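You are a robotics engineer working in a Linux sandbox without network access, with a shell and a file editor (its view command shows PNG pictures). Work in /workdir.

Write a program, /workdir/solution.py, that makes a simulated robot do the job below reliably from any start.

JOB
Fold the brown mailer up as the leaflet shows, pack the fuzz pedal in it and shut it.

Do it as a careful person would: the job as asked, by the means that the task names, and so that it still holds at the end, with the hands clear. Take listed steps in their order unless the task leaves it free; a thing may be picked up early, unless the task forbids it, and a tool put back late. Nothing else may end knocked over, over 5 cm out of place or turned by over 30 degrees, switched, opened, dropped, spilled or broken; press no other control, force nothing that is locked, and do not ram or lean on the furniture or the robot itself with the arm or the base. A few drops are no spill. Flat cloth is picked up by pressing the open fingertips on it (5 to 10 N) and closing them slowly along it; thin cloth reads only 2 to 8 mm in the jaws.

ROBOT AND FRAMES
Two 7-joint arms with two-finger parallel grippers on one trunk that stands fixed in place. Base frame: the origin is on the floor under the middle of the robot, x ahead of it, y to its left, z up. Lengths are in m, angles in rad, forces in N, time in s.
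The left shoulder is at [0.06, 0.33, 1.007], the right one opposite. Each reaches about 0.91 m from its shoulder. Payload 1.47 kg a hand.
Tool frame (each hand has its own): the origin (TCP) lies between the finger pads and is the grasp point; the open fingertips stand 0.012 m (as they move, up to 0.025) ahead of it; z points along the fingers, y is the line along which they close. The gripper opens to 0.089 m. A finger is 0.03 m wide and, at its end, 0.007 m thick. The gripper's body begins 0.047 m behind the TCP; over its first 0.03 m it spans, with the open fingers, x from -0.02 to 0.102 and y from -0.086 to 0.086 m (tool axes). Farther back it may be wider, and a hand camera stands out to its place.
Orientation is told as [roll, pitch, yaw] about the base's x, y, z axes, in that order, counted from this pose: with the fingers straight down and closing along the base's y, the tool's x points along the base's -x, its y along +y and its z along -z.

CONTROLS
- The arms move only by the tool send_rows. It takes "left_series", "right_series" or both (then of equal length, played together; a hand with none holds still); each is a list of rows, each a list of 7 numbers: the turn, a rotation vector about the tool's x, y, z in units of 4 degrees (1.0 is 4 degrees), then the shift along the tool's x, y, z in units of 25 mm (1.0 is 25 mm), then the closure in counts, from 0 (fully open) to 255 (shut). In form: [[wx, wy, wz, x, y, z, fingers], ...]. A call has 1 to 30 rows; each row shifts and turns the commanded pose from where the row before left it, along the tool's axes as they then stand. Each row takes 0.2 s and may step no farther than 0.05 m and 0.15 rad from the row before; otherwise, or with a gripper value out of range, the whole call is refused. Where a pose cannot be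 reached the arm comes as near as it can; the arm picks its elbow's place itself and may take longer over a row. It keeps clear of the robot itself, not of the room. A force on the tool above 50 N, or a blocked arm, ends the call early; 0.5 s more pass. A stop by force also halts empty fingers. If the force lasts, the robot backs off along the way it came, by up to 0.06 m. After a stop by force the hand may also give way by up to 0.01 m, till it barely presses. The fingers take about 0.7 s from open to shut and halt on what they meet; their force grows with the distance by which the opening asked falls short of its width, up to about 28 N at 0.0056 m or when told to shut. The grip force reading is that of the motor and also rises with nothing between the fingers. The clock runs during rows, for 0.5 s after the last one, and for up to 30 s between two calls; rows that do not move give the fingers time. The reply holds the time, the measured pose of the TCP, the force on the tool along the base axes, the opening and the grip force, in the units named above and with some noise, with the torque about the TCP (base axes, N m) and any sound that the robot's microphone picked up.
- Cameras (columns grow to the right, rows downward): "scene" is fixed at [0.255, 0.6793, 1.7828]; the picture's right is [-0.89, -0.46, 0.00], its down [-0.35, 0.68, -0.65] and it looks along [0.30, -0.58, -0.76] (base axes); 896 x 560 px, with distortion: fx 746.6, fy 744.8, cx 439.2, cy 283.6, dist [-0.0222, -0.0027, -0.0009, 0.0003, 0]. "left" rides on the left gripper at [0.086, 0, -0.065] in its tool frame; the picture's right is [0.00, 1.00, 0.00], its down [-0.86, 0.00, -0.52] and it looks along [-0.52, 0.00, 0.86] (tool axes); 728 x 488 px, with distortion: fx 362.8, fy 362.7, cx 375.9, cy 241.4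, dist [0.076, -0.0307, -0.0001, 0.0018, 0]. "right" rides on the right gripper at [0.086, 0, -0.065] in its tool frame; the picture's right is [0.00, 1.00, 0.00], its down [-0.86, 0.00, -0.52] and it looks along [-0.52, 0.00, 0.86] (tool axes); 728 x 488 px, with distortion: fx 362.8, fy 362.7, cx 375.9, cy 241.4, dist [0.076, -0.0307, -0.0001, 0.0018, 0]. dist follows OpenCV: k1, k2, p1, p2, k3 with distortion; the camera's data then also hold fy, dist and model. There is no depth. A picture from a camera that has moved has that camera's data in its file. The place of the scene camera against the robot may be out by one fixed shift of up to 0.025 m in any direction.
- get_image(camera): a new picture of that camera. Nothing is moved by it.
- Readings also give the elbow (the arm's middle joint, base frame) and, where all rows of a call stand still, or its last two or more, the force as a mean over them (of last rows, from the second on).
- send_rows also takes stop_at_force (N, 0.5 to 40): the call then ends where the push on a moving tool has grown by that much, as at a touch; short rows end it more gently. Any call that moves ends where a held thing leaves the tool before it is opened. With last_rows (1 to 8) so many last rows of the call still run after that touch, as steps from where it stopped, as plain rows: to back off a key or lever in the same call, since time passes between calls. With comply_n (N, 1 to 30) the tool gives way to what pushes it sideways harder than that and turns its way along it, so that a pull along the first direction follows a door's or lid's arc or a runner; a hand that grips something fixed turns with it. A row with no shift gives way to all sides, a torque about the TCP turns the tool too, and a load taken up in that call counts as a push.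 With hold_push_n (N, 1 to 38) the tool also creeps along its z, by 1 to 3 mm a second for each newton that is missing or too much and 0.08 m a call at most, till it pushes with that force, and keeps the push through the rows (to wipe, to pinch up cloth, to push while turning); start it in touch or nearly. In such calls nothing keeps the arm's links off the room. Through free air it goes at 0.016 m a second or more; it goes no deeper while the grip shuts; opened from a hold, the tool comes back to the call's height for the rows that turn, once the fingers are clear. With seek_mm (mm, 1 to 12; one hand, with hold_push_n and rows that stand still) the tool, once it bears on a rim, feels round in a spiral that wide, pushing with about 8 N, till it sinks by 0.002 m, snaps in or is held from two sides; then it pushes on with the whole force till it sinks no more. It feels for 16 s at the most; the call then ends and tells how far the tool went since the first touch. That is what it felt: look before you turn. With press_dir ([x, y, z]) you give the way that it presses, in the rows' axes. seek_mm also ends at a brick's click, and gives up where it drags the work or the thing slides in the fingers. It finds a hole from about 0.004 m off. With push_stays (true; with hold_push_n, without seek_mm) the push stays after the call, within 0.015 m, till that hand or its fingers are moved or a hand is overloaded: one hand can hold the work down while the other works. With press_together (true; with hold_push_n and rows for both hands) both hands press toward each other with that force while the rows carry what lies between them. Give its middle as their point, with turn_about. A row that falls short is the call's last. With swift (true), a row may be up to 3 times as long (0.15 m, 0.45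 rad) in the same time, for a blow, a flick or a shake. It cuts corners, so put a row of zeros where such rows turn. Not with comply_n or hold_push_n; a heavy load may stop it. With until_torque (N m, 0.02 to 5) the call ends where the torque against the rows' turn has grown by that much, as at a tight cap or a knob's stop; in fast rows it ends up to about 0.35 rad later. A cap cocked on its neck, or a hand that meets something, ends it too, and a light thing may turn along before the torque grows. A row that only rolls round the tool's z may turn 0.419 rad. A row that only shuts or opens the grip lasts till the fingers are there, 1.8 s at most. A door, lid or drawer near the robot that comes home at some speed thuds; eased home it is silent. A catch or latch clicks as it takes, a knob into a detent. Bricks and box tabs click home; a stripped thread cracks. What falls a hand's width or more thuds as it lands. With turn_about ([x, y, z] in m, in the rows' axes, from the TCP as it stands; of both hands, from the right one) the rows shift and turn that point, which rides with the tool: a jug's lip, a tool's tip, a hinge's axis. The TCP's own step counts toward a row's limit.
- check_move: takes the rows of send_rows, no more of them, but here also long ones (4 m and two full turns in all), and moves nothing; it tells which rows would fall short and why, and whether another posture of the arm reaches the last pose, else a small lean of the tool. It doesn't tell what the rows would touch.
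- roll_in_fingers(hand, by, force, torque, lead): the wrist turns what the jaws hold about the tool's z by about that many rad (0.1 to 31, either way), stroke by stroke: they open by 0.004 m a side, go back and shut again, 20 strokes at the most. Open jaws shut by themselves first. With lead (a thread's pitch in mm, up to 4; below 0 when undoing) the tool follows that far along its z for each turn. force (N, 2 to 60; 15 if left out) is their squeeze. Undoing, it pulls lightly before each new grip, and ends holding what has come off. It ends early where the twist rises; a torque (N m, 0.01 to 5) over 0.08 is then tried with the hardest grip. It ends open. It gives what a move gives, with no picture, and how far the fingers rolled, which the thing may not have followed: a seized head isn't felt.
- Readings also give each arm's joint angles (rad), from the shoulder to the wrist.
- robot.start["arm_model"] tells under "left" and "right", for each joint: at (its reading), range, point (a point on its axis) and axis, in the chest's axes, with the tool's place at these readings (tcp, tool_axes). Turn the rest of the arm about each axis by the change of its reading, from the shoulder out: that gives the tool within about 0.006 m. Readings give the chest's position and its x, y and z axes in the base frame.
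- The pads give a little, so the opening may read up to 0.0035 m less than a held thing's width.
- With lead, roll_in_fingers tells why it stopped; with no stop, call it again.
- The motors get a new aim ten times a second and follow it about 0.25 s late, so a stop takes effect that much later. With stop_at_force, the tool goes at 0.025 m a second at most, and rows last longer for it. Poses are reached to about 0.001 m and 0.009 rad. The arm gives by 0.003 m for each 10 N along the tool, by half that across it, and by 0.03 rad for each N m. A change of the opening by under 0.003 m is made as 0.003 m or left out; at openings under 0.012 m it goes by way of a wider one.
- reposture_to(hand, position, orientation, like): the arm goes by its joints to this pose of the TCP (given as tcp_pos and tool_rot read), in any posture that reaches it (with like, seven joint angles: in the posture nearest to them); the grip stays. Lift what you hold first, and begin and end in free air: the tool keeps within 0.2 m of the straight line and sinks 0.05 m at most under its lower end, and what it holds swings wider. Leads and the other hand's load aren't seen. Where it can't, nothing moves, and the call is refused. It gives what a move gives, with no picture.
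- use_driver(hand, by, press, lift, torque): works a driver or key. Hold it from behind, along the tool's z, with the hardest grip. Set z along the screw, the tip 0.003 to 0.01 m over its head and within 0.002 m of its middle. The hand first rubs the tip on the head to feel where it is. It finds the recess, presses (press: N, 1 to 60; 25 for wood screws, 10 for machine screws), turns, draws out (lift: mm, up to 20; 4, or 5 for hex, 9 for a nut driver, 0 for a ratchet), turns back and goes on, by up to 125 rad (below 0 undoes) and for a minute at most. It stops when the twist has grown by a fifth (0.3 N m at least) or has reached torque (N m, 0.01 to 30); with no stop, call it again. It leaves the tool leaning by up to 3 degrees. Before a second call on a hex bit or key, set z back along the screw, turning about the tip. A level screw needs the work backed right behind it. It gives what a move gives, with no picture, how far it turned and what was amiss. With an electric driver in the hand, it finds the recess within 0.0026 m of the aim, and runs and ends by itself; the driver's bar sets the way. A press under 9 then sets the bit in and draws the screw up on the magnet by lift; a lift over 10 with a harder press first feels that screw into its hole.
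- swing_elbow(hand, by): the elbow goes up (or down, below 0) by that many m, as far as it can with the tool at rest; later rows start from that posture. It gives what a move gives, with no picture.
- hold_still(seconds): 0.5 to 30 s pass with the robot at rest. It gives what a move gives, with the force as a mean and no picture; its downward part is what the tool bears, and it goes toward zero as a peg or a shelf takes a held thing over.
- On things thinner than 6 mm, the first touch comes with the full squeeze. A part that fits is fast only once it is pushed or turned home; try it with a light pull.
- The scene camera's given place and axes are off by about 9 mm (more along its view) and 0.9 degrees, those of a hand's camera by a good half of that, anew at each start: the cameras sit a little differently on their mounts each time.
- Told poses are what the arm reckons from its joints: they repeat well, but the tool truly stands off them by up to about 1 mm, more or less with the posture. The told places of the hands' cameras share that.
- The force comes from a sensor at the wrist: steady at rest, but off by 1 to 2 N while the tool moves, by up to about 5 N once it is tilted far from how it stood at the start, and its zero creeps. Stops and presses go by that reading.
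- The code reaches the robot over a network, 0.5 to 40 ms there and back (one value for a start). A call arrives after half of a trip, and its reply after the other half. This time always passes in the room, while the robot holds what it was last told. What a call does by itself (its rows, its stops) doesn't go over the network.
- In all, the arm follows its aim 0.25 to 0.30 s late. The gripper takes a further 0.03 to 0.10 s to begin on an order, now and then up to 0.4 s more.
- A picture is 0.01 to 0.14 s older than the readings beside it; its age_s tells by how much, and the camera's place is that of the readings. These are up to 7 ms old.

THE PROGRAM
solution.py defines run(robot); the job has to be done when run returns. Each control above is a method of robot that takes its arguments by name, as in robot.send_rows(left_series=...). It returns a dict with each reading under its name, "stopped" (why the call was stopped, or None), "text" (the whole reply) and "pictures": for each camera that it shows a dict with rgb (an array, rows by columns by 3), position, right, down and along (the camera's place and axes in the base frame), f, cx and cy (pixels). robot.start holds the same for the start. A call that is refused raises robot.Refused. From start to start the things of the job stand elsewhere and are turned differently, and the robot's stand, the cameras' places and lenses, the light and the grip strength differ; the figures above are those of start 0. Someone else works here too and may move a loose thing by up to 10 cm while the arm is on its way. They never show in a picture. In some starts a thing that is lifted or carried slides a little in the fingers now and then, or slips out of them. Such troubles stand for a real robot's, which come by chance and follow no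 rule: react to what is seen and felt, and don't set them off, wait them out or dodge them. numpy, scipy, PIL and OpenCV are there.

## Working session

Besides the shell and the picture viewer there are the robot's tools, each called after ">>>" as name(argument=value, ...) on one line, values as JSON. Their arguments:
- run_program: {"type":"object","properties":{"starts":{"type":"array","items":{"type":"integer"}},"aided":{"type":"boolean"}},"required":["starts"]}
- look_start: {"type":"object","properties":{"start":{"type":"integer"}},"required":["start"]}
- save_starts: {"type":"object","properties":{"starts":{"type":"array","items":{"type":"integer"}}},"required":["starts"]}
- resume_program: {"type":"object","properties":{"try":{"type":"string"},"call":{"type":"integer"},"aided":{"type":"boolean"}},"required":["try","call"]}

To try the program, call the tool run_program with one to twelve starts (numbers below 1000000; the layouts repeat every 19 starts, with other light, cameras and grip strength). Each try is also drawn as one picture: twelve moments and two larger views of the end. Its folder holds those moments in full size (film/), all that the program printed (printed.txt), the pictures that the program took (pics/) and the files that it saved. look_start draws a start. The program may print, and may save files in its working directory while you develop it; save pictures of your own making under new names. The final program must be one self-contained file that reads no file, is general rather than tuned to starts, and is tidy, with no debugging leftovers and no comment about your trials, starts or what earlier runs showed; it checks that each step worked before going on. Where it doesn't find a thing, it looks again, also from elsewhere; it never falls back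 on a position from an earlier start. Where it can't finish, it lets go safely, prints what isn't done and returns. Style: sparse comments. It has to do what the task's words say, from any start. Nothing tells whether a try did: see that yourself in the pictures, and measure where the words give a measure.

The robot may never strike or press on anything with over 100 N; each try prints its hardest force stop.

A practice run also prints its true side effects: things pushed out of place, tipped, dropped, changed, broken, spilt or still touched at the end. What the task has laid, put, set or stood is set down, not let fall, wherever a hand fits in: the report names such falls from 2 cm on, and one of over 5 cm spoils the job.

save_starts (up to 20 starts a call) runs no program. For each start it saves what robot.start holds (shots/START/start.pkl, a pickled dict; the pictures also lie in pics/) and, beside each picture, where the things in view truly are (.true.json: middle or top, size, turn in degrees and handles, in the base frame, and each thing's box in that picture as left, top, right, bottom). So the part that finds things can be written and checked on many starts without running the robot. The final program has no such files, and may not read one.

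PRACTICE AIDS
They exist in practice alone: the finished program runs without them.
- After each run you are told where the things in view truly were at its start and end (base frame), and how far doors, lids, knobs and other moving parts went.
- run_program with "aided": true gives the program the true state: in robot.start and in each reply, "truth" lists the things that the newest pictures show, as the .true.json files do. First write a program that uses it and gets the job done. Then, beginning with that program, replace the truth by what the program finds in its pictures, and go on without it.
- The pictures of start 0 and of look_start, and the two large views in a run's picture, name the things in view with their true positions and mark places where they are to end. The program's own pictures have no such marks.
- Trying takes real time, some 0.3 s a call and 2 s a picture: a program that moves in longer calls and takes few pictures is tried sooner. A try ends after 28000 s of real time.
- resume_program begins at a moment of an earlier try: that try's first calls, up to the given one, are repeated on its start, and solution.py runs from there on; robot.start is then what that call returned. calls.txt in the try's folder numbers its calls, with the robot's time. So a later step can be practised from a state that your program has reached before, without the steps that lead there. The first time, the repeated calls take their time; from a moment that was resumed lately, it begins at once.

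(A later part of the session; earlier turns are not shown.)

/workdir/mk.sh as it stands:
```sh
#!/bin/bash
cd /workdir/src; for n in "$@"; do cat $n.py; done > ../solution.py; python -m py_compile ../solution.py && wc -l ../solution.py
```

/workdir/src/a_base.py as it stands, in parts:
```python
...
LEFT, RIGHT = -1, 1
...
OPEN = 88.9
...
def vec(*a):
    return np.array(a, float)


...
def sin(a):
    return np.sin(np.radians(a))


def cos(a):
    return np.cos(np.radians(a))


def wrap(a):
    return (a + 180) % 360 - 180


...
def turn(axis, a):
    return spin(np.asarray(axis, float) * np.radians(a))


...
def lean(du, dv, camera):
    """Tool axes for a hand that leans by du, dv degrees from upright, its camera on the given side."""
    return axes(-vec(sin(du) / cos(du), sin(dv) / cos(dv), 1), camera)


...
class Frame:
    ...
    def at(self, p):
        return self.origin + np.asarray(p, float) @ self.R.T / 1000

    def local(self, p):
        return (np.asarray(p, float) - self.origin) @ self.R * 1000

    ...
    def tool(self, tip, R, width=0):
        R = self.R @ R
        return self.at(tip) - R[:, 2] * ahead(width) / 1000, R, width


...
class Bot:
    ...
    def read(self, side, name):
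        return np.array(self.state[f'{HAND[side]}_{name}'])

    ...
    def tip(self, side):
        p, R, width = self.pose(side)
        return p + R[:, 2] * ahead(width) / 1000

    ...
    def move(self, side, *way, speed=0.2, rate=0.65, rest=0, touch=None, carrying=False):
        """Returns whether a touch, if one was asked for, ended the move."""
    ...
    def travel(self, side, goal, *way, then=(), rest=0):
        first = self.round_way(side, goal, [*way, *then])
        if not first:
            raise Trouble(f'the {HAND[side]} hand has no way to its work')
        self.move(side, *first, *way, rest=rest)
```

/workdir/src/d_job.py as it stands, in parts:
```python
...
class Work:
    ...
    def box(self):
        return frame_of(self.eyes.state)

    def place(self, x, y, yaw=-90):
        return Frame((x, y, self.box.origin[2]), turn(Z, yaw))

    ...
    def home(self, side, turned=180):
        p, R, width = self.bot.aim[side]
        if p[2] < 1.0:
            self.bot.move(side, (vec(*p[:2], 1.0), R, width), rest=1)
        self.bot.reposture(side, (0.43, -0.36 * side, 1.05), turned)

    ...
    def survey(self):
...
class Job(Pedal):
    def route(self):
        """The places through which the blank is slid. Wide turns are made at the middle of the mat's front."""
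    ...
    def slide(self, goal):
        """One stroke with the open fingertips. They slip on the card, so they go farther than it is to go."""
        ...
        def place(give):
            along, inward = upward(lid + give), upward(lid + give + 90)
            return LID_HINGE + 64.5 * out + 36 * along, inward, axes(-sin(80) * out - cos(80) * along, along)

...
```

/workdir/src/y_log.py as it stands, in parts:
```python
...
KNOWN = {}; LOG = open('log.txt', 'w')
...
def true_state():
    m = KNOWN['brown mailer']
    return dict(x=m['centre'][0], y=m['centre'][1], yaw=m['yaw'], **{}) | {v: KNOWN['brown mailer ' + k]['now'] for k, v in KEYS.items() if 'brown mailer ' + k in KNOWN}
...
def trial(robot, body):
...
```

>>> run_program(starts=[0,2,5,8,11,12,15,17], aided=true)

```text
start 0: the program ran to its end; ended at 95 s after 63 calls; force stops 0; side effects: none; picture: runs/038_start0/film.png
truly, at the start (base frame, m): brown mailer middle [0.492, -0.023, 0.732], turned -104.0 degrees; fuzz pedal middle [0.633, -0.2, 0.745], turned -163.0 degrees; brown mailer inside top [0.496, -0.024, 0.733], turned -104.0 degrees; brown mailer left front ear middle [0.447, 0.083, 0.732], turned to -0.0 degrees (shut 90.0, open 0.0); brown mailer left outer wall middle [0.518, 0.077, 0.732], turned to -0.0 degrees (shut 90.0, open 0.0); brown mailer left wall top middle [0.525, 0.107, 0.732], turned to -0.0 degrees (shut 90.0, open 0.0); brown mailer left inner wall middle [0.533, 0.136, 0.732], turned to 0.0 degrees (shut 90.0, open 0.0); brown mailer front wall middle [0.423, -0.005, 0.732], turned to -0.0 degrees (shut 90.0, open 0.0); brown mailer left back ear middle [0.583, 0.048, 0.732], turned to 0.0 degrees (shut 90.0, open 0.0); black piano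 key middle [0.447, 0.286, 0.744], turned -88.0 degrees; brown mailer back wall middle [0.562, -0.041, 0.732], turned to -0.1 degrees (shut 90.0, open 0.0); brown mailer right inner wall middle [0.452, -0.182, 0.732], turned to 0.0 degrees (shut 90.0, open 0.0); brown mailer right wall top middle [0.459, -0.153, 0.732], turned to -0.0 degrees (shut 90.0, open 0.0); brown mailer right front ear middle [0.402, -0.094, 0.732], turned to -0.0 degrees (shut 90.0, open 0.0); brown mailer left lid wing middle [0.65, 0.024, 0.732], turned to -0.0 degrees (shut 90.0, open 0.0); brown mailer right outer wall middle [0.467, -0.123, 0.732], turned to -0.0 degrees (shut 90.0, open 0.0)
truly, at the end (base frame, m): brown mailer middle [0.424, 0.009, 0.732], turned -90.0 degrees; fuzz pedal middle [0.633, -0.2, 0.745], turned -163.0 degrees; brown mailer inside top [0.428, 0.009, 0.733], turned -90.0 degrees; g piano key middle [0.459, 0.338, 0.738], turned -93.0 degrees; e piano key middle [0.459, 0.39, 0.738], turned -87.0 degrees; black piano key middle [0.447, 0.286, 0.744], turned -88.0 degrees; brown mailer left inner wall middle [0.424, 0.173, 0.732], turned to 0.0 degrees (shut 90.0, open 0.0); key rail middle [0.615, 0.27, 0.739], turned -2.0 degrees; brown mailer right inner wall middle [0.425, -0.155, 0.732], turned to -0.0 degrees (shut 90.0, open 0.0); brown mailer left wall top middle [0.424, 0.143, 0.732], turned to -0.0 degrees (shut 90.0, open 0.0); brown mailer right wall top middle [0.425, -0.125, 0.732], turned to -0.0 degrees (shut 90.0, open 0.0); brown mailer left outer wall middle [0.424, 0.112, 0.732], turned to 0.3 degrees (shut 90.0, open 0.0); keybed frame middle [0.639, 0.52, 0.747], turned -90.0 degrees; brown mailer right outer wall middle [0.425, -0.095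, 0.732], turned to 0.2 degrees (shut 90.0, open 0.0); brown mailer left back ear middle [0.494, 0.1, 0.732], turned to 0.5 degrees (shut 90.0, open 0.0); brown mailer left front ear middle [0.354, 0.1, 0.732], turned to 0.4 degrees (shut 90.0, open 0.0)
truly, parts that move: brown mailer left front ear turns from 90 (shut) to 0 (open) degrees: -0 at the start, -0 to 0.4 on the way, 0.4 at the end; brown mailer left outer wall turns from 90 (shut) to 0 (open) degrees: -0 at the start, -0 to 0.3 on the way, 0.3 at the end; brown mailer left wall top turns from 90 (shut) to 0 (open) degrees: -0 at the start, -0 to -0 on the way, -0 at the end; brown mailer left inner wall turns from 90 (shut) to 0 (open) degrees: 0 at the start, 0 to 0 on the way, 0 at the end; brown mailer front wall turns from 90 (shut) to 0 (open) degrees: -0 at the start, -0 to 0.2 on the way, 0.2 at the end; brown mailer left back ear turns from 90 (shut) to 0 (open) degrees: 0 at the start, 0 to 0.5 on the way, 0.5 at the end; brown mailer back wall turns from 90 (shut) to 0 (open) degrees: -0.1 at the start, -0.1 to 0.1 on the way, 0.1 at the end; brown mailer right inner wall turns from 90 (shut) to 0 (open) degrees: 0 at the start, 0 to 0 on the way, -0 at the end
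[51] END ok 95.3

start 2: the program ran to its end; ended at 1020 s after 613 calls; force stops 0; side effects: none; picture: runs/038_start2/film.png
truly, at the start (base frame, m): brown mailer middle [0.529, 0.031, 0.732], turned 141.0 degrees; fuzz pedal middle [0.624, -0.17, 0.745], turned 11.0 degrees; brown mailer inside top [0.527, 0.027, 0.733], turned 141.0 degrees; brown mailer right inner wall middle [0.401, 0.134, 0.732], turned to 0.0 degrees (shut 90.0, open 0.0); brown mailer right wall top middle [0.425, 0.115, 0.732], turned to -0.0 degrees (shut 90.0, open 0.0); brown mailer right front ear middle [0.502, 0.142, 0.732], turned to -0.0 degrees (shut 90.0, open 0.0); brown mailer right outer wall middle [0.449, 0.095, 0.732], turned to -0.0 degrees (shut 90.0, open 0.0); black piano key middle [0.397, 0.336, 0.744], turned -88.0 degrees; brown mailer tuck flap middle [0.399, -0.131, 0.732], turned to 0.0 degrees (shut 90.0, open 0.0); brown mailer left lid wing middle [0.506, -0.132, 0.732], turned to -0.0 degrees (shut 90.0, open 0.0); brown mailer right back ear middle [0.415, 0.033, 0.732], turned to -0.0 degrees (shut 90.0, open 0.0); brown mailer lid middle [0.441, -0.08, 0.732], turned to -0.0 degrees (shut 90.0, open 0.0); key rail middle [0.565, 0.32, 0.739], turned -2.0 degrees; brown mailer front wall middle [0.574, 0.086, 0.732], turned to -0.0 degrees (shut 90.0, open 0.0); g piano key middle [0.409, 0.388, 0.738], turned -93.0 degrees; brown mailer right lid wing middle [0.375, -0.027, 0.732], turned to -0.0 degrees (shut 90.0, open 0.0)
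truly, at the end (base frame, m): brown mailer middle [0.392, 0.085, 0.732], turned -132.0 degrees; fuzz pedal middle [0.624, -0.17, 0.745], turned 11.0 degrees; brown mailer inside top [0.395, 0.082, 0.733], turned -132.0 degrees; black piano key middle [0.397, 0.336, 0.744], turned -88.0 degrees; g piano key middle [0.409, 0.388, 0.738], turned -93.0 degrees; e piano key middle [0.409, 0.44, 0.738], turned -87.0 degrees; key rail middle [0.565, 0.32, 0.739], turned -2.0 degrees; brown mailer left front ear middle [0.402, 0.199, 0.732], turned to 0.3 degrees (shut 90.0, open 0.0); brown mailer left inner wall middle [0.503, 0.206, 0.732], turned to -0.0 degrees (shut 90.0, open 0.0); brown mailer left wall top middle [0.482, 0.184, 0.732], turned to -0.0 degrees (shut 90.0, open 0.0); brown mailer left outer wall middle [0.462, 0.161, 0.732], turned to 0.1 degrees (shut 90.0, open 0.0); brown mailer front wall middle [0.339, 0.133, 0.732], turned to 0.1 degrees (shut 90.0, open 0.0); brown mailer left back ear middle [0.505, 0.105, 0.732], turned to 0.6 degrees (shut 90.0, open 0.0); brown mailer right lid wing middle [0.439, -0.072, 0.732], turned to 0.3 degrees (shut 90.0, open 0.0)
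truly, parts that move: brown mailer right inner wall turns from 90 (shut) to 0 (open) degrees: 0 at the start, 0 to 0 on the way, 0 at the end; brown mailer right wall top turns from 90 (shut) to 0 (open) degrees: -0 at the start, -0 to -0 on the way, -0 at the end; brown mailer right front ear turns from 90 (shut) to 0 (open) degrees: -0 at the start, -0 to 0.5 on the way, 0.5 at the end; brown mailer right outer wall turns from 90 (shut) to 0 (open) degrees: -0 at the start, -0 to 0.3 on the way, 0.2 at the end; brown mailer tuck flap turns from 90 (shut) to 0 (open) degrees: 0 at the start, 0 to 0 on the way, -0 at the end; brown mailer left lid wing turns from 90 (shut) to 0 (open) degrees: -0 at the start, -0 to 0.4 on the way, 0.3 at the end; brown mailer right back ear turns from 90 (shut) to 0 (open) degrees: -0 at the start, -0 to 0.5 on the way, 0.5 at the end; brown mailer lid turns from 90 (shut) to 0 (open) degrees: -0 at the start, -0 to 0.1 on the way, 0 at the end
[126] Could not yet lay out: the blank won't come to the table's edge
[249] Could not yet lay out: the blank won't come to the table's edge
[374] Could not yet lay out: the blank won't come to the table's edge
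[499] Could not yet lay out: the blank won't come to the table's edge
[501] TROUBLE could not lay out

start 5: the program ran to its end; ended at 114 s after 73 calls; force stops 0; side effects: none; picture: runs/038_start5/film.png
truly, at the start (base frame, m): brown mailer middle [0.481, -0.064, 0.732], turned -78.0 degrees; fuzz pedal middle [0.608, -0.153, 0.748], turned 12.0 degrees; brown mailer inside top [0.485, -0.063, 0.733], turned -78.0 degrees; brown mailer left back ear middle [0.531, 0.04, 0.732], turned to 0.0 degrees (shut 90.0, open 0.0); brown mailer left lid wing middle [0.602, 0.047, 0.732], turned to 0.0 degrees (shut 90.0, open 0.0); brown mailer left wall top middle [0.453, 0.067, 0.732], turned to 0.0 degrees (shut 90.0, open 0.0); brown mailer left inner wall middle [0.447, 0.097, 0.732], turned to 0.0 degrees (shut 90.0, open 0.0); brown mailer left outer wall middle [0.46, 0.037, 0.732], turned to 0.0 degrees (shut 90.0, open 0.0); brown mailer back wall middle [0.551, -0.049, 0.732], turned to -0.0 degrees (shut 90.0, open 0.0); brown mailer lid middle [0.62, -0.035, 0.732], turned to 0.0 degrees (shut 90.0, open 0.0); brown mailer tuck flap middle [0.684, -0.021, 0.732], turned to -0.0 degrees (shut 90.0, open 0.0); brown mailer left front ear middle [0.394, 0.011, 0.732], turned to -0.0 degrees (shut 90.0, open 0.0); key rail middle [0.615, 0.32, 0.739], turned -2.0 degrees; brown mailer front wall middle [0.412, -0.079, 0.732], turned to -0.0 degrees (shut 90.0, open 0.0); brown mailer right lid wing middle [0.637, -0.117, 0.732], turned to -0.0 degrees (shut 90.0, open 0.0); brown mailer right back ear middle [0.569, -0.139, 0.732], turned to -0.1 degrees (shut 90.0, open 0.0)
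truly, at the end (base frame, m): brown mailer middle [0.423, 0.015, 0.732], turned -88.0 degrees; fuzz pedal middle [0.716, -0.154, 0.745], turned 60.0 degrees; brown mailer inside top [0.427, 0.015, 0.733], turned -88.0 degrees; black piano key middle [0.447, 0.336, 0.744], turned -88.0 degrees; key rail middle [0.615, 0.32, 0.739], turned -2.0 degrees; brown mailer left inner wall middle [0.417, 0.179, 0.732], turned to -0.0 degrees (shut 90.0, open 0.0); brown mailer left wall top middle [0.418, 0.149, 0.732], turned to 0.0 degrees (shut 90.0, open 0.0); brown mailer right inner wall middle [0.428, -0.149, 0.732], turned to 0.0 degrees (shut 90.0, open 0.0); brown mailer right wall top middle [0.427, -0.119, 0.732], turned to 0.0 degrees (shut 90.0, open 0.0); brown mailer left outer wall middle [0.419, 0.119, 0.732], turned to 0.1 degrees (shut 90.0, open 0.0); brown mailer left back ear middle [0.489, 0.109, 0.732], turned to 0.3 degrees (shut 90.0, open 0.0); brown mailer left front ear middle [0.35, 0.104, 0.732], turned to 0.0 degrees (shut 90.0, open 0.0); brown mailer right outer wall middle [0.426, -0.088, 0.732], turned to 0.2 degrees (shut 90.0, open 0.0); brown mailer left lid wing middle [0.561, 0.104, 0.732], turned to 0.1 degrees (shut 90.0, open 0.0); brown mailer right front ear middle [0.356, -0.078, 0.732], turned to 0.3 degrees (shut 90.0, open 0.0); brown mailer right back ear middle [0.496, -0.074, 0.732], turned to 0.4 degrees (shut 90.0, open 0.0)
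truly, parts that move: brown mailer left back ear turns from 90 (shut) to 0 (open) degrees: 0 at the start, 0 to 0.3 on the way, 0.3 at the end; brown mailer left lid wing turns from 90 (shut) to 0 (open) degrees: 0 at the start, 0 to 0.1 on the way, 0.1 at the end; brown mailer left wall top turns from 90 (shut) to 0 (open) degrees: 0 at the start, 0 to 0 on the way, 0 at the end; brown mailer left inner wall turns from 90 (shut) to 0 (open) degrees: 0 at the start, 0 to 0 on the way, -0 at the end; brown mailer left outer wall turns from 90 (shut) to 0 (open) degrees: 0 at the start, 0 to 0.1 on the way, 0.1 at the end; brown mailer back wall turns from 90 (shut) to 0 (open) degrees: -0 at the start, -0 to -0 on the way, 0 at the end; brown mailer lid turns from 90 (shut) to 0 (open) degrees: 0 at the start, 0 to 0 on the way, 0 at the end; brown mailer tuck flap turns from 90 (shut) to 0 (open) degrees: -0 at the start, -0 to -0 on the way, 0 at the end
[61] END ok 113.8

start 8: the program ran to its end; ended at 390 s after 253 calls; force stops 0; side effects: none; picture: runs/038_start8/film.png
truly, at the start (base frame, m): brown mailer middle [0.532, 0.079, 0.732], turned -10.0 degrees; fuzz pedal middle [0.771, 0.002, 0.745], turned -41.0 degrees; brown mailer inside top [0.532, 0.083, 0.733], turned -10.0 degrees; brown mailer tuck flap middle [0.567, 0.284, 0.732], turned to 0.0 degrees (shut 90.0, open 0.0); brown mailer lid middle [0.556, 0.219, 0.732], turned to -0.0 degrees (shut 90.0, open 0.0); brown mailer left lid wing middle [0.473, 0.232, 0.732], turned to -0.0 degrees (shut 90.0, open 0.0); brown mailer right lid wing middle [0.639, 0.204, 0.732], turned to -0.0 degrees (shut 90.0, open 0.0); black piano key middle [0.497, 0.486, 0.744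], turned -88.0 degrees; brown mailer back wall middle [0.544, 0.15, 0.732], turned to -0.1 degrees (shut 90.0, open 0.0); brown mailer left back ear middle [0.454, 0.163, 0.732], turned to 0.0 degrees (shut 90.0, open 0.0); key rail middle [0.665, 0.47, 0.739], turned -2.0 degrees; brown mailer left front ear middle [0.43, 0.026, 0.732], turned to -0.0 degrees (shut 90.0, open 0.0); brown mailer front wall middle [0.52, 0.009, 0.732], turned to -0.0 degrees (shut 90.0, open 0.0); brown mailer right back ear middle [0.633, 0.132, 0.732], turned to -0.0 degrees (shut 90.0, open 0.0); g piano key middle [0.509, 0.538, 0.738], turned -93.0 degrees; brown mailer right front ear middle [0.61, -0.005, 0.732], turned to -0.0 degrees (shut 90.0, open 0.0)
truly, at the end (base frame, m): brown mailer middle [0.469, 0.068, 0.732], turned -88.0 degrees; fuzz pedal middle [0.771, 0.002, 0.745], turned -41.0 degrees; brown mailer inside top [0.473, 0.068, 0.733], turned -88.0 degrees; brown mailer left inner wall middle [0.464, 0.232, 0.732], turned to -0.0 degrees (shut 90.0, open 0.0); brown mailer left wall top middle [0.465, 0.202, 0.732], turned to 0.1 degrees (shut 90.0, open 0.0); brown mailer left outer wall middle [0.466, 0.171, 0.732], turned to 0.1 degrees (shut 90.0, open 0.0); brown mailer left front ear middle [0.397, 0.157, 0.732], turned to 0.0 degrees (shut 90.0, open 0.0); brown mailer left back ear middle [0.536, 0.161, 0.732], turned to 0.6 degrees (shut 90.0, open 0.0); brown mailer right inner wall middle [0.473, -0.097, 0.732], turned to 0.0 degrees (shut 90.0, open 0.0); brown mailer left lid wing middle [0.608, 0.156, 0.732], turned to 0.4 degrees (shut 90.0, open 0.0); brown mailer front wall middle [0.398, 0.066, 0.732], turned to 0.2 degrees (shut 90.0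, open 0.0); brown mailer right wall top middle [0.473, -0.067, 0.732], turned to 0.0 degrees (shut 90.0, open 0.0); brown mailer back wall middle [0.541, 0.07, 0.731], turned to 0.0 degrees (shut 90.0, open 0.0)
truly, parts that move: brown mailer tuck flap turns from 90 (shut) to 0 (open) degrees: 0 at the start, 0 to 0 on the way, -0 at the end; brown mailer lid turns from 90 (shut) to 0 (open) degrees: -0 at the start, -0 to 0.1 on the way, 0 at the end; brown mailer left lid wing turns from 90 (shut) to 0 (open) degrees: -0 at the start, -0 to 0.4 on the way, 0.4 at the end; brown mailer right lid wing turns from 90 (shut) to 0 (open) degrees: -0 at the start, -0 to 0.4 on the way, 0.4 at the end; brown mailer back wall turns from 90 (shut) to 0 (open) degrees: -0.1 at the start, -0.1 to -0 on the way, 0 at the end; brown mailer left back ear turns from 90 (shut) to 0 (open) degrees: 0 at the start, 0 to 0.8 on the way, 0.6 at the end; brown mailer left front ear turns from 90 (shut) to 0 (open) degrees: -0 at the start, -0 to -0 on the way, 0 at the end; brown mailer front wall turns from 90 (shut) to 0 (open) degrees: -0 at the start, -0 to 0.2 on the way, 0.2 at the end
[125] Could not yet lay out: the blank won't come to the table's edge
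[207] END ok 390.1

start 11: the program ran to its end; ended at 1039 s after 642 calls; force stops 0; side effects: none; picture: runs/038_start11/film.png
truly, at the start (base frame, m): brown mailer middle [0.478, 0.186, 0.732], turned 147.0 degrees; fuzz pedal middle [0.588, -0.091, 0.745], turned -22.0 degrees; brown mailer inside top [0.476, 0.183, 0.733], turned 147.0 degrees; brown mailer left lid wing middle [0.472, 0.022, 0.732], turned to -0.0 degrees (shut 90.0, open 0.0); brown mailer tuck flap middle [0.366, 0.012, 0.732], turned to 0.0 degrees (shut 90.0, open 0.0); brown mailer lid middle [0.401, 0.067, 0.732], turned to -0.0 degrees (shut 90.0, open 0.0); brown mailer left back ear middle [0.517, 0.078, 0.732], turned to 0.0 degrees (shut 90.0, open 0.0); brown mailer right wall top middle [0.365, 0.259, 0.732], turned to -0.0 degrees (shut 90.0, open 0.0); brown mailer right outer wall middle [0.391, 0.242, 0.732], turned to -0.0 degrees (shut 90.0, open 0.0); brown mailer right inner wall middle [0.34, 0.275, 0.732], turned to 0.0 degrees (shut 90.0, open 0.0); brown mailer right front ear middle [0.439, 0.294, 0.732], turned to -0.0 degrees (shut 90.0, open 0.0); brown mailer right back ear middle [0.363, 0.177, 0.732], turned to -0.0 degrees (shut 90.0, open 0.0); brown mailer back wall middle [0.439, 0.126, 0.732], turned to -0.1 degrees (shut 90.0, open 0.0); black piano key middle [0.447, 0.386, 0.744], turned -88.0 degrees; brown mailer front wall middle [0.516, 0.246, 0.732], turned to -0.0 degrees (shut 90.0, open 0.0); brown mailer right lid wing middle [0.331, 0.113, 0.732], turned to -0.0 degrees (shut 90.0, open 0.0)
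truly, at the end (base frame, m): brown mailer middle [0.447, 0.13, 0.732], turned -138.0 degrees; fuzz pedal middle [0.684, -0.105, 0.745], turned 0.0 degrees; brown mailer inside top [0.45, 0.127, 0.733], turned -138.0 degrees; black piano key middle [0.447, 0.386, 0.744], turned -88.0 degrees; g piano key middle [0.459, 0.438, 0.738], turned -93.0 degrees; brown mailer left front ear middle [0.469, 0.243, 0.732], turned to 0.2 degrees (shut 90.0, open 0.0); key rail middle [0.615, 0.37, 0.739], turned -2.0 degrees; brown mailer front wall middle [0.4, 0.183, 0.732], turned to 0.2 degrees (shut 90.0, open 0.0); brown mailer left wall top middle [0.547, 0.22, 0.732], turned to -0.0 degrees (shut 90.0, open 0.0); brown mailer left inner wall middle [0.57, 0.24, 0.732], turned to -0.0 degrees (shut 90.0, open 0.0); brown mailer left outer wall middle [0.524, 0.199, 0.732], turned to 0.0 degrees (shut 90.0, open 0.0); brown mailer left back ear middle [0.562, 0.139, 0.732], turned to 0.6 degrees (shut 90.0, open 0.0); brown mailer right front ear middle [0.333, 0.121, 0.732], turned to 0.0 degrees (shut 90.0, open 0.0); brown mailer back wall middle [0.495, 0.077, 0.731], turned to -0.0 degrees (shut 90.0, open 0.0); brown mailer right outer wall middle [0.37, 0.061, 0.732], turned to 0.2 degrees (shut 90.0, open 0.0)
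truly, parts that move: brown mailer left lid wing turns from 90 (shut) to 0 (open) degrees: -0 at the start, -0 to 0.3 on the way, 0.3 at the end; brown mailer tuck flap turns from 90 (shut) to 0 (open) degrees: 0 at the start, 0 to 0 on the way, -0 at the end; brown mailer lid turns from 90 (shut) to 0 (open) degrees: -0 at the start, -0 to -0 on the way, 0 at the end; brown mailer left back ear turns from 90 (shut) to 0 (open) degrees: 0 at the start, 0 to 0.6 on the way, 0.6 at the end; brown mailer right wall top turns from 90 (shut) to 0 (open) degrees: -0 at the start, -0 to -0 on the way, -0 at the end; brown mailer right outer wall turns from 90 (shut) to 0 (open) degrees: -0 at the start, -0 to 0.3 on the way, 0.2 at the end; brown mailer right inner wall turns from 90 (shut) to 0 (open) degrees: 0 at the start, 0 to 0 on the way, -0 at the end; brown mailer right front ear turns from 90 (shut) to 0 (open) degrees: -0 at the start, -0 to -0 on the way, 0 at the end
[136] Could not yet lay out: the blank won't come to the table's edge
[265] Could not yet lay out: the blank won't come to the table's edge
[396] Could not yet lay out: the blank won't come to the table's edge
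[524] Could not yet lay out: the blank won't come to the table's edge
[526] TROUBLE could not lay out

start 12: the program ran to its end; ended at 1040 s after 635 calls; force stops 0; side effects: none; picture: runs/038_start12/film.png
truly, at the start (base frame, m): brown mailer middle [0.567, 0.166, 0.732], turned 149.0 degrees; fuzz pedal middle [0.773, -0.009, 0.745], turned -16.0 degrees; brown mailer inside top [0.565, 0.163, 0.733], turned 149.0 degrees; brown mailer tuck flap middle [0.46, -0.012, 0.732], turned to 0.0 degrees (shut 90.0, open 0.0); brown mailer left lid wing middle [0.566, 0.002, 0.732], turned to -0.0 degrees (shut 90.0, open 0.0); brown mailer lid middle [0.494, 0.045, 0.732], turned to -0.0 degrees (shut 90.0, open 0.0); brown mailer right inner wall middle [0.426, 0.251, 0.732], turned to 0.0 degrees (shut 90.0, open 0.0); brown mailer right lid wing middle [0.422, 0.088, 0.732], turned to -0.0 degrees (shut 90.0, open 0.0); brown mailer left back ear middle [0.609, 0.059, 0.732], turned to 0.0 degrees (shut 90.0, open 0.0); brown mailer right wall top middle [0.452, 0.235, 0.732], turned to -0.0 degrees (shut 90.0, open 0.0); brown mailer back wall middle [0.53, 0.105, 0.732], turned to -0.1 degrees (shut 90.0, open 0.0); brown mailer right outer wall middle [0.478, 0.219, 0.732], turned to -0.0 degrees (shut 90.0, open 0.0); brown mailer right back ear middle [0.453, 0.153, 0.732], turned to -0.0 degrees (shut 90.0, open 0.0); brown mailer right front ear middle [0.525, 0.273, 0.732], turned to -0.0 degrees (shut 90.0, open 0.0); black piano key middle [0.447, 0.486, 0.744], turned -88.0 degrees; brown mailer left outer wall middle [0.656, 0.113, 0.732], turned to -0.0 degrees (shut 90.0, open 0.0)
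truly, at the end (base frame, m): brown mailer middle [0.424, 0.078, 0.732], turned -90.0 degrees; fuzz pedal middle [0.773, -0.009, 0.745], turned -16.0 degrees; brown mailer inside top [0.428, 0.078, 0.733], turned -90.0 degrees; black piano key middle [0.447, 0.486, 0.744], turned -88.0 degrees; brown mailer left inner wall middle [0.425, 0.242, 0.732], turned to -0.0 degrees (shut 90.0, open 0.0); brown mailer left wall top middle [0.424, 0.212, 0.732], turned to 0.1 degrees (shut 90.0, open 0.0); g piano key middle [0.459, 0.538, 0.738], turned -93.0 degrees; brown mailer left outer wall middle [0.424, 0.181, 0.732], turned to 0.2 degrees (shut 90.0, open 0.0); brown mailer left back ear middle [0.494, 0.168, 0.732], turned to 1.1 degrees (shut 90.0, open 0.0); key rail middle [0.615, 0.47, 0.739], turned -2.0 degrees; brown mailer left front ear middle [0.354, 0.169, 0.732], turned to 0.9 degrees (shut 90.0, open 0.0); brown mailer left lid wing middle [0.565, 0.161, 0.732], turned to 0.5 degrees (shut 90.0, open 0.0); brown mailer right inner wall middle [0.422, -0.087, 0.732], turned to -0.1 degrees (shut 90.0, open 0.0); brown mailer back wall middle [0.495, 0.077, 0.732], turned to 0.1 degrees (shut 90.0, open 0.0); brown mailer front wall middle [0.352, 0.078, 0.732], turned to 0.6 degrees (shut 90.0, open 0.0); brown mailer right wall top middle [0.423, -0.057, 0.732], turned to -0.1 degrees (shut 90.0, open 0.0)
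truly, parts that move: brown mailer tuck flap turns from 90 (shut) to 0 (open) degrees: 0 at the start, 0 to 0 on the way, -0 at the end; brown mailer left lid wing turns from 90 (shut) to 0 (open) degrees: -0 at the start, -0 to 0.5 on the way, 0.5 at the end; brown mailer lid turns from 90 (shut) to 0 (open) degrees: -0 at the start, -0.1 to -0 on the way, -0.1 at the end; brown mailer right inner wall turns from 90 (shut) to 0 (open) degrees: 0 at the start, -0.1 to 0 on the way, -0.1 at the end; brown mailer right lid wing turns from 90 (shut) to 0 (open) degrees: -0 at the start, -0 to 0.5 on the way, 0.5 at the end; brown mailer left back ear turns from 90 (shut) to 0 (open) degrees: 0 at the start, 0 to 1.1 on the way, 1.1 at the end; brown mailer right wall top turns from 90 (shut) to 0 (open) degrees: -0 at the start, -0.1 to -0 on the way, -0.1 at the end; brown mailer back wall turns from 90 (shut) to 0 (open) degrees: -0.1 at the start, -0.1 to 0.1 on the way, 0.1 at the end
[128] Could not yet lay out: the blank won't come to the table's edge
[262] Could not yet lay out: the blank won't come to the table's edge
[395] Could not yet lay out: the blank won't come to the table's edge
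[521] Could not yet lay out: the blank won't come to the table's edge
[523] TROUBLE could not lay out

start 15: the program ran to its end; ended at 767 s after 468 calls; force stops 0; side effects: none; picture: runs/038_start15/film.png
truly, at the start (base frame, m): brown mailer middle [0.522, -0.043, 0.732], turned 32.0 degrees; fuzz pedal middle [0.79, -0.04, 0.745], turned 100.0 degrees; brown mailer inside top [0.52, -0.04, 0.733], turned 32.0 degrees; brown mailer right lid wing middle [0.519, 0.121, 0.732], turned to -0.0 degrees (shut 90.0, open 0.0); brown mailer right back ear middle [0.563, 0.064, 0.732], turned to -0.0 degrees (shut 90.0, open 0.0); brown mailer left front ear middle [0.481, -0.151, 0.732], turned to -0.0 degrees (shut 90.0, open 0.0); brown mailer tuck flap middle [0.413, 0.133, 0.732], turned to 0.0 degrees (shut 90.0, open 0.0); brown mailer lid middle [0.448, 0.077, 0.732], turned to -0.0 degrees (shut 90.0, open 0.0); brown mailer front wall middle [0.559, -0.104, 0.732], turned to -0.0 degrees (shut 90.0, open 0.0); brown mailer back wall middle [0.484, 0.018, 0.732], turned to -0.1 degrees (shut 90.0, open 0.0); black piano key middle [0.497, 0.386, 0.744], turned -88.0 degrees; brown mailer right wall top middle [0.636, 0.027, 0.732], turned to -0.0 degrees (shut 90.0, open 0.0); brown mailer right inner wall middle [0.662, 0.043, 0.732], turned to 0.0 degrees (shut 90.0, open 0.0); brown mailer right outer wall middle [0.61, 0.011, 0.732], turned to -0.0 degrees (shut 90.0, open 0.0); key rail middle [0.665, 0.37, 0.739], turned -2.0 degrees; brown mailer left outer wall middle [0.434, -0.098, 0.732], turned to -0.1 degrees (shut 90.0, open 0.0)
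truly, at the end (base frame, m): brown mailer middle [0.471, 0.019, 0.732], turned -90.0 degrees; fuzz pedal middle [0.79, -0.04, 0.745], turned 100.0 degrees; brown mailer inside top [0.475, 0.019, 0.733], turned -90.0 degrees; black piano key middle [0.497, 0.386, 0.744], turned -88.0 degrees; g piano key middle [0.509, 0.438, 0.738], turned -93.0 degrees; e piano key middle [0.509, 0.49, 0.738], turned -87.0 degrees; b piano key middle [0.509, 0.542, 0.738], turned -93.0 degrees; brown mailer left inner wall middle [0.472, 0.183, 0.732], turned to -0.1 degrees (shut 90.0, open 0.0); brown mailer left wall top middle [0.472, 0.153, 0.732], turned to -0.0 degrees (shut 90.0, open 0.0); brown mailer right inner wall middle [0.47, -0.146, 0.732], turned to 0.0 degrees (shut 90.0, open 0.0); key rail middle [0.665, 0.37, 0.739], turned -2.0 degrees; low c piano key middle [0.509, 0.594, 0.738], turned -87.0 degrees; brown mailer left outer wall middle [0.472, 0.122, 0.732], turned to 0.2 degrees (shut 90.0, open 0.0); brown mailer right wall top middle [0.47, -0.116, 0.732], turned to 0.0 degrees (shut 90.0, open 0.0); brown mailer left front ear middle [0.402, 0.11, 0.732], turned to 0.7 degrees (shut 90.0, open 0.0); brown mailer left back ear middle [0.541, 0.11, 0.732], turned to 1.1 degrees (shut 90.0, open 0.0)
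truly, parts that move: brown mailer right lid wing turns from 90 (shut) to 0 (open) degrees: -0 at the start, -0 to 0.5 on the way, 0.5 at the end; brown mailer right back ear turns from 90 (shut) to 0 (open) degrees: -0 at the start, -0 to 0.9 on the way, 0.8 at the end; brown mailer left front ear turns from 90 (shut) to 0 (open) degrees: -0 at the start, -0 to 0.7 on the way, 0.7 at the end; brown mailer tuck flap turns from 90 (shut) to 0 (open) degrees: 0 at the start, 0 to 0 on the way, 0 at the end; brown mailer lid turns from 90 (shut) to 0 (open) degrees: -0 at the start, -0 to -0 on the way, -0 at the end; brown mailer front wall turns from 90 (shut) to 0 (open) degrees: -0 at the start, -0 to 0.3 on the way, 0.3 at the end; brown mailer back wall turns from 90 (shut) to 0 (open) degrees: -0.1 at the start, -0.1 to 0.1 on the way, 0 at the end; brown mailer right wall top turns from 90 (shut) to 0 (open) degrees: -0 at the start, -0 to -0 on the way, 0 at the end
[125] Could not yet lay out: the blank won't come to the table's edge
[254] Could not yet lay out: the blank won't come to the table's edge
[382] END ok 766.9

start 17: the program ran to its end; ended at 112 s after 73 calls; force stops 0; side effects: none; picture: runs/038_start17/film.png
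truly, at the start (base frame, m): brown mailer middle [0.537, -0.11, 0.732], turned -98.0 degrees; fuzz pedal middle [0.686, -0.204, 0.748], turned -141.0 degrees; brown mailer inside top [0.541, -0.111, 0.733], turned -98.0 degrees; brown mailer left inner wall middle [0.559, 0.053, 0.732], turned to -0.0 degrees (shut 90.0, open 0.0); brown mailer left front ear middle [0.48, -0.01, 0.732], turned to -0.0 degrees (shut 90.0, open 0.0); brown mailer right inner wall middle [0.515, -0.273, 0.732], turned to -0.0 degrees (shut 90.0, open 0.0); brown mailer left wall top middle [0.555, 0.023, 0.732], turned to -0.0 degrees (shut 90.0, open 0.0); brown mailer right wall top middle [0.519, -0.243, 0.732], turned to -0.0 degrees (shut 90.0, open 0.0); brown mailer right front ear middle [0.455, -0.191, 0.732], turned to -0.0 degrees (shut 90.0, open 0.0); black piano key middle [0.447, 0.286, 0.744], turned -88.0 degrees; brown mailer left outer wall middle [0.551, -0.008, 0.732], turned to -0.0 degrees (shut 90.0, open 0.0); brown mailer right outer wall middle [0.523, -0.213, 0.732], turned to 0.0 degrees (shut 90.0, open 0.0); brown mailer front wall middle [0.466, -0.101, 0.732], turned to -0.0 degrees (shut 90.0, open 0.0); brown mailer right back ear middle [0.594, -0.21, 0.732], turned to 0.0 degrees (shut 90.0, open 0.0); g piano key middle [0.459, 0.338, 0.738], turned -93.0 degrees; key rail middle [0.615, 0.27, 0.739], turned -2.0 degrees
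truly, at the end (base frame, m): brown mailer middle [0.419, 0.007, 0.732], turned -90.0 degrees; fuzz pedal middle [0.661, 0.143, 0.745], turned -150.0 degrees; brown mailer inside top [0.423, 0.007, 0.733], turned -90.0 degrees; g piano key middle [0.459, 0.338, 0.738], turned -93.0 degrees; black piano key middle [0.447, 0.286, 0.744], turned -88.0 degrees; brown mailer left inner wall middle [0.42, 0.172, 0.732], turned to 0.0 degrees (shut 90.0, open 0.0); key rail middle [0.615, 0.27, 0.739], turned -2.0 degrees; brown mailer right inner wall middle [0.418, -0.157, 0.732], turned to -0.0 degrees (shut 90.0, open 0.0); brown mailer left wall top middle [0.42, 0.142, 0.732], turned to 0.0 degrees (shut 90.0, open 0.0); brown mailer right wall top middle [0.418, -0.127, 0.732], turned to -0.0 degrees (shut 90.0, open 0.0); brown mailer left outer wall middle [0.42, 0.111, 0.732], turned to 0.1 degrees (shut 90.0, open 0.0); keybed frame middle [0.639, 0.52, 0.747], turned -90.0 degrees; brown mailer right outer wall middle [0.418, -0.096, 0.732], turned to 0.2 degrees (shut 90.0, open 0.0); brown mailer left back ear middle [0.49, 0.098, 0.732], turned to 0.4 degrees (shut 90.0, open 0.0); brown mailer left front ear middle [0.35, 0.099, 0.732], turned to 0.2 degrees (shut 90.0, open 0.0); brown mailer right back ear middle [0.488, -0.084, 0.732], turned to 0.4 degrees (shut 90.0, open 0.0)
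truly, parts that move: brown mailer left inner wall turns from 90 (shut) to 0 (open) degrees: -0 at the start, -0 to -0 on the way, 0 at the end; brown mailer left front ear turns from 90 (shut) to 0 (open) degrees: -0 at the start, -0 to 0.2 on the way, 0.2 at the end; brown mailer right inner wall turns from 90 (shut) to 0 (open) degrees: -0 at the start, -0 to -0 on the way, -0 at the end; brown mailer left wall top turns from 90 (shut) to 0 (open) degrees: -0 at the start, -0 to -0 on the way, 0 at the end; brown mailer right wall top turns from 90 (shut) to 0 (open) degrees: -0 at the start, -0 to -0 on the way, -0 at the end; brown mailer right front ear turns from 90 (shut) to 0 (open) degrees: -0 at the start, -0 to -0 on the way, 0 at the end; brown mailer left outer wall turns from 90 (shut) to 0 (open) degrees: -0 at the start, -0 to 0.1 on the way, 0.1 at the end; brown mailer right outer wall turns from 90 (shut) to 0 (open) degrees: 0 at the start, 0 to 0.2 on the way, 0.2 at the end
[59] END ok 111.9
```

```bash
cd /workdir; cat runs/038_start0/log.txt | cut -c1-420; echo; head -14 runs/038_start2/log.txt | cut -c1-420; echo;  cat runs/038_start5/log.txt | cut -c1-420; echo;  cat runs/038_start17/log.txt | cut -c1-420
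```

```text
1-6 t5 survey: [1]@492,-23,732/-104,P633,-200,745/-163/0 (q0.94* -2,-1/-0.3) (p-3,-1/1) | F l0 r1
7-24 t43 slide: [10]<touch> [12]@429,6,731/-92 (q0.81* 6,-3/-0.3) (p6,-3/-0) [18]<touch> [20]@411,9,731/-90 (q0.77 10,-5/-0.4) (p-) | F l0 r10
25-41 t77 lay_out: (cal6 True 1,-1/-0.3 z0.7302 edge0.347) (p-) | F r1 l1
42-49 t92 slide: [43]<touch> [45]@424,9,731/-90 (q0.77 1,-1/0.2) (p-) | F r9
50-51 t95 lay_out: !!END ok 95.3 | F l0 r1

1-6 t5 survey: [1]@529,31,732/141,P624,-170,745/11/0 (q0.94* 6,-4/0.1) (p6,-4/1) | F l0 r0
7-126 t264 slide: [10]<touch> [12]@441,86,731/141 (q0.79* -12,-0/0.1) (p-12,2/-1) [18]<touch> [21]<stopped in row 3 (left hand): the held thing left the tool; the commanded pose is now the measured one> (q0.74 -10,-4/-0.0) (p-9,-3/0) [27]<touch> [29]@442,90,731/146 (q0.76 -9,-6/0.4) (p-9,-6/-0) [35]<touch> (q0.80 -8,-5/-0.0) (p-7,-6/0) [43]<touch> [45]@442,93,731/150 [46]<stopped in row 3 (left hand): the held thing 
127-128 t268 let_go:  | F l0 r1
129-134 t277 survey: (q0.82 3,-2/-0.3) (p5,-2/1) | F l0 r0
135-249 t525 slide: [137]<touch> [139]@422,95,731/168 (q0.75 -4,-5/0.2) (p-3,-6/0) [145]<touch> (q0.76 -7,-7/0.1) (p-6,-7/-0) [153]<touch> [155]@421,96,731/171 (q0.76 -6,-6/0.1) (p-5,-7/-0) [161]<touch> [164]<stopped in row 3 (left hand): the held thing left the tool; the commanded pose is now the measured one> (q0.76 -7,-6/0.5) (p-6,-6/-1) [170]<touch> [173]@420,96,731/174,<stopped in row 3 (left hand): the held thi
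250-251 t529 let_go:  | F l0 r1
252-257 t539 survey: (q0.86 2,-2/0.4) (p4,-2/1) | F l0 r1
258-374 t773 slide: [260]<touch> (q0.76 -5,-4/0.3) (p-4,-4/0) [268]<touch> [270]@411,95,731/-174 [271]<stopped in row 3 (left hand): the held thing left the tool; the commanded pose is now the measured one> (q0.75 -8,-6/0.3) (p-7,-6/0) [277]<touch> [279]@413,98,731/-171 (q0.74 -8,-6/0.4) (p-8,-7/0) [285]<touch> (q0.74 -7,-5/0.4) (p-7,-5/1) [293]<touch> [295]@411,96,731/-168 (q0.75 -6,-4/-0.2) (p-6,-4/-0) [301]<touch>
375-376 t776 let_go:  | F l0 r1
377-382 t786 survey: (q0.88 2,-1/-0.4) (p3,-2/0) | F l0 r1
383-499 t1016 slide: [385]<touch> [387]@405,93,731/-156 (q0.77 -6,-3/0.3) (p-6,-2/0) [393]<touch> (q0.77 -7,-3/0.1) (p-7,-2/1) [401]<touch> [403]@405,92,731/-153 [404]<stopped in row 3 (left hand): the held thing left the tool; the commanded pose is now the measured one> (q0.76 -8,-2/-0.2) (p-8,-2/1) [410]<touch> [413]<stopped in row 3 (left hand): the held thing left the tool; the commanded pose is now the measured 
500-501 t1020 let_go: !!TROUBLE could not lay out | F l1 r1

1-6 t7 survey: [1]@481,-64,732/-78,P608,-153,748/12/8 (q0.73* 2,-2/-0.1) (p4,-3/2) | F l1 r1
7-24 t41 clear_way: (p-5,4/-3) [13]P607,-149,748/11/0 [15]P607,-149,764/9/0 [16]P716,-154,764/60/0 [18]P716,-154,746/60/0,<touch> (p-4,-1/1) (q0.80 -6,-2/0.1) (p-6,-2/-1) | F l0 r2
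25-41 t75 slide: [26]<touch> [28]@421,56,731/-104 (q0.79* -4,6/-0.2) (p-) [35]<touch> [37]@423,15,731/-88 (q0.79* 1,-3/-0.3) (p-) | F r10 l10
42-61 t114 lay_out: (cal6 True -1,-0/-0.1 z0.7302 edge0.346) (p0,-2/-0) !!END ok 113.8 | F r1 l1

1-6 t7 survey: [1]@537,-110,732/-98,P686,-204,748/-141/0 (q0.73* -3,-2/0.1) (p0,-5/1) | F l0 r0
7-24 t42 clear_way: {right : (: the arm is stretched; short by 0.074 m and 0.035 rad; no clear posture reaches } {right : (: joint 7 at its end; short by 0.017 m and 0.314 rad; no clear posture reaches th} (p-1,1/-1) [15]P685,-202,763/-142/0 [16]P661,142,764/-150/0 [18]P661,143,745/-150/0,<touch> (p-1,-0/-2) (q0.75 -2,0/0.1) (p-) | F l0 r2
25-32 t59 slide: [26]<touch> [28]@433,2,731/-89 (q0.75* -5,2/-0.2) (p-) | F r9
33-49 t94 lay_out: (cal6 True -1,0/-0.4 z0.7298 edge0.345) (p-1,-0/-2) | F r0 l1
50-57 t108 slide: [51]<touch> [53]@421,7,731/-90 (q0.76 -1,1/-0.4) (p-) | F r10
58-59 t112 lay_out: !!END ok 111.9 | F l1 r0
```

```bash
cd /workdir
cat > src/z7.py <<'E'
def body(j):
    j.survey(); j.slide(j.route()[0]); bot = j.bot
    k = int(abs(KNOWN['fuzz pedal']['yaw'])) % 2
    side = LEFT; table = j.place(*j.box.at((0, 25, 0))[:2]); j.home(RIGHT)
    def pose(p, z, a): return table.tool(p + z * Z, turn(Z, a) @ lean(0, 0, Y), OPEN)
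    bot.travel(side, pose(0 * X, 150, -30), pose(0 * X, 18, -30))
    bot.move(side, pose(0 * X, -12, -30), speed=0.01, touch=4); card = table.local(bot.tip(side))[2]
    V = [('z', 20, 2, 4.5, .06), ('z', 20, 1, 4.5, .06), ('c', 15, 2, 4.5, .06), ('c', 15, 4, 4.5, .06), ('x', 20, 2, 4.5, .06), ('z', 10, 4, 4.5, .06), ('z', 20, 2, 2, .06), ('z', 20, 4, 4.5, .1)]
    if k: V = [('z', 20, 3, 4.5, .06), ('z', 20, 3, 2, .06), ('c', 25, 2, 4.5, .08), ('c', 10, 5, 4.5, .04), ('z', 20, 2, 8, .06), ('z', 30, 2, 4.5, .1), ('z', 0, 1, 1, .03), ('z', 20, 2, 1, .06)]
    a0 = -30
    for kind, r, n, deep, speed in V:
        bot.move(side, pose(0 * X, card - deep, a0), speed=0.02, rest=1); f = bot.read(side, 'contact_force')[2]; b = true_state()
        way = []
        for t in np.arange(1, 8 * n + 1) / (8 * n):
            a = a0 - 2 * a0 * t; w = 360 * n * t
            p = {'z': turn(Z, a) @ X * sin(w), 'x': turn(Z, a) @ Y * sin(w), 'c': vec(sin(w), 1 - cos(w), 0)}[kind] * r
            way.append(pose(p, card - deep, a))
        t0 = bot.state['time_s']; bot.move(side, *way, speed=speed * 1.4, rate=0.7, rest=1); e = true_state(); a0 = -a0
        print(kind, r, n, deep, speed, 'F%.1f' % f, 'turn %.0f of %d' % (wrap(e['yaw'] - b['yaw']), 2 * a0), 'shift %.0f,%.0f' % (1000 * (e['x'] - b['x']), 1000 * (e['y'] - b['y'])), 't%.1f' % (bot.state['time_s'] - t0))
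        bot.move(side, pose(0 * X, card + 5, a0), speed=0.04)
def run(robot): trial(robot, body)
E
./mk.sh a_base b_see c_eyes d_job y_log z7
```

```text
1356 ../solution.py
```

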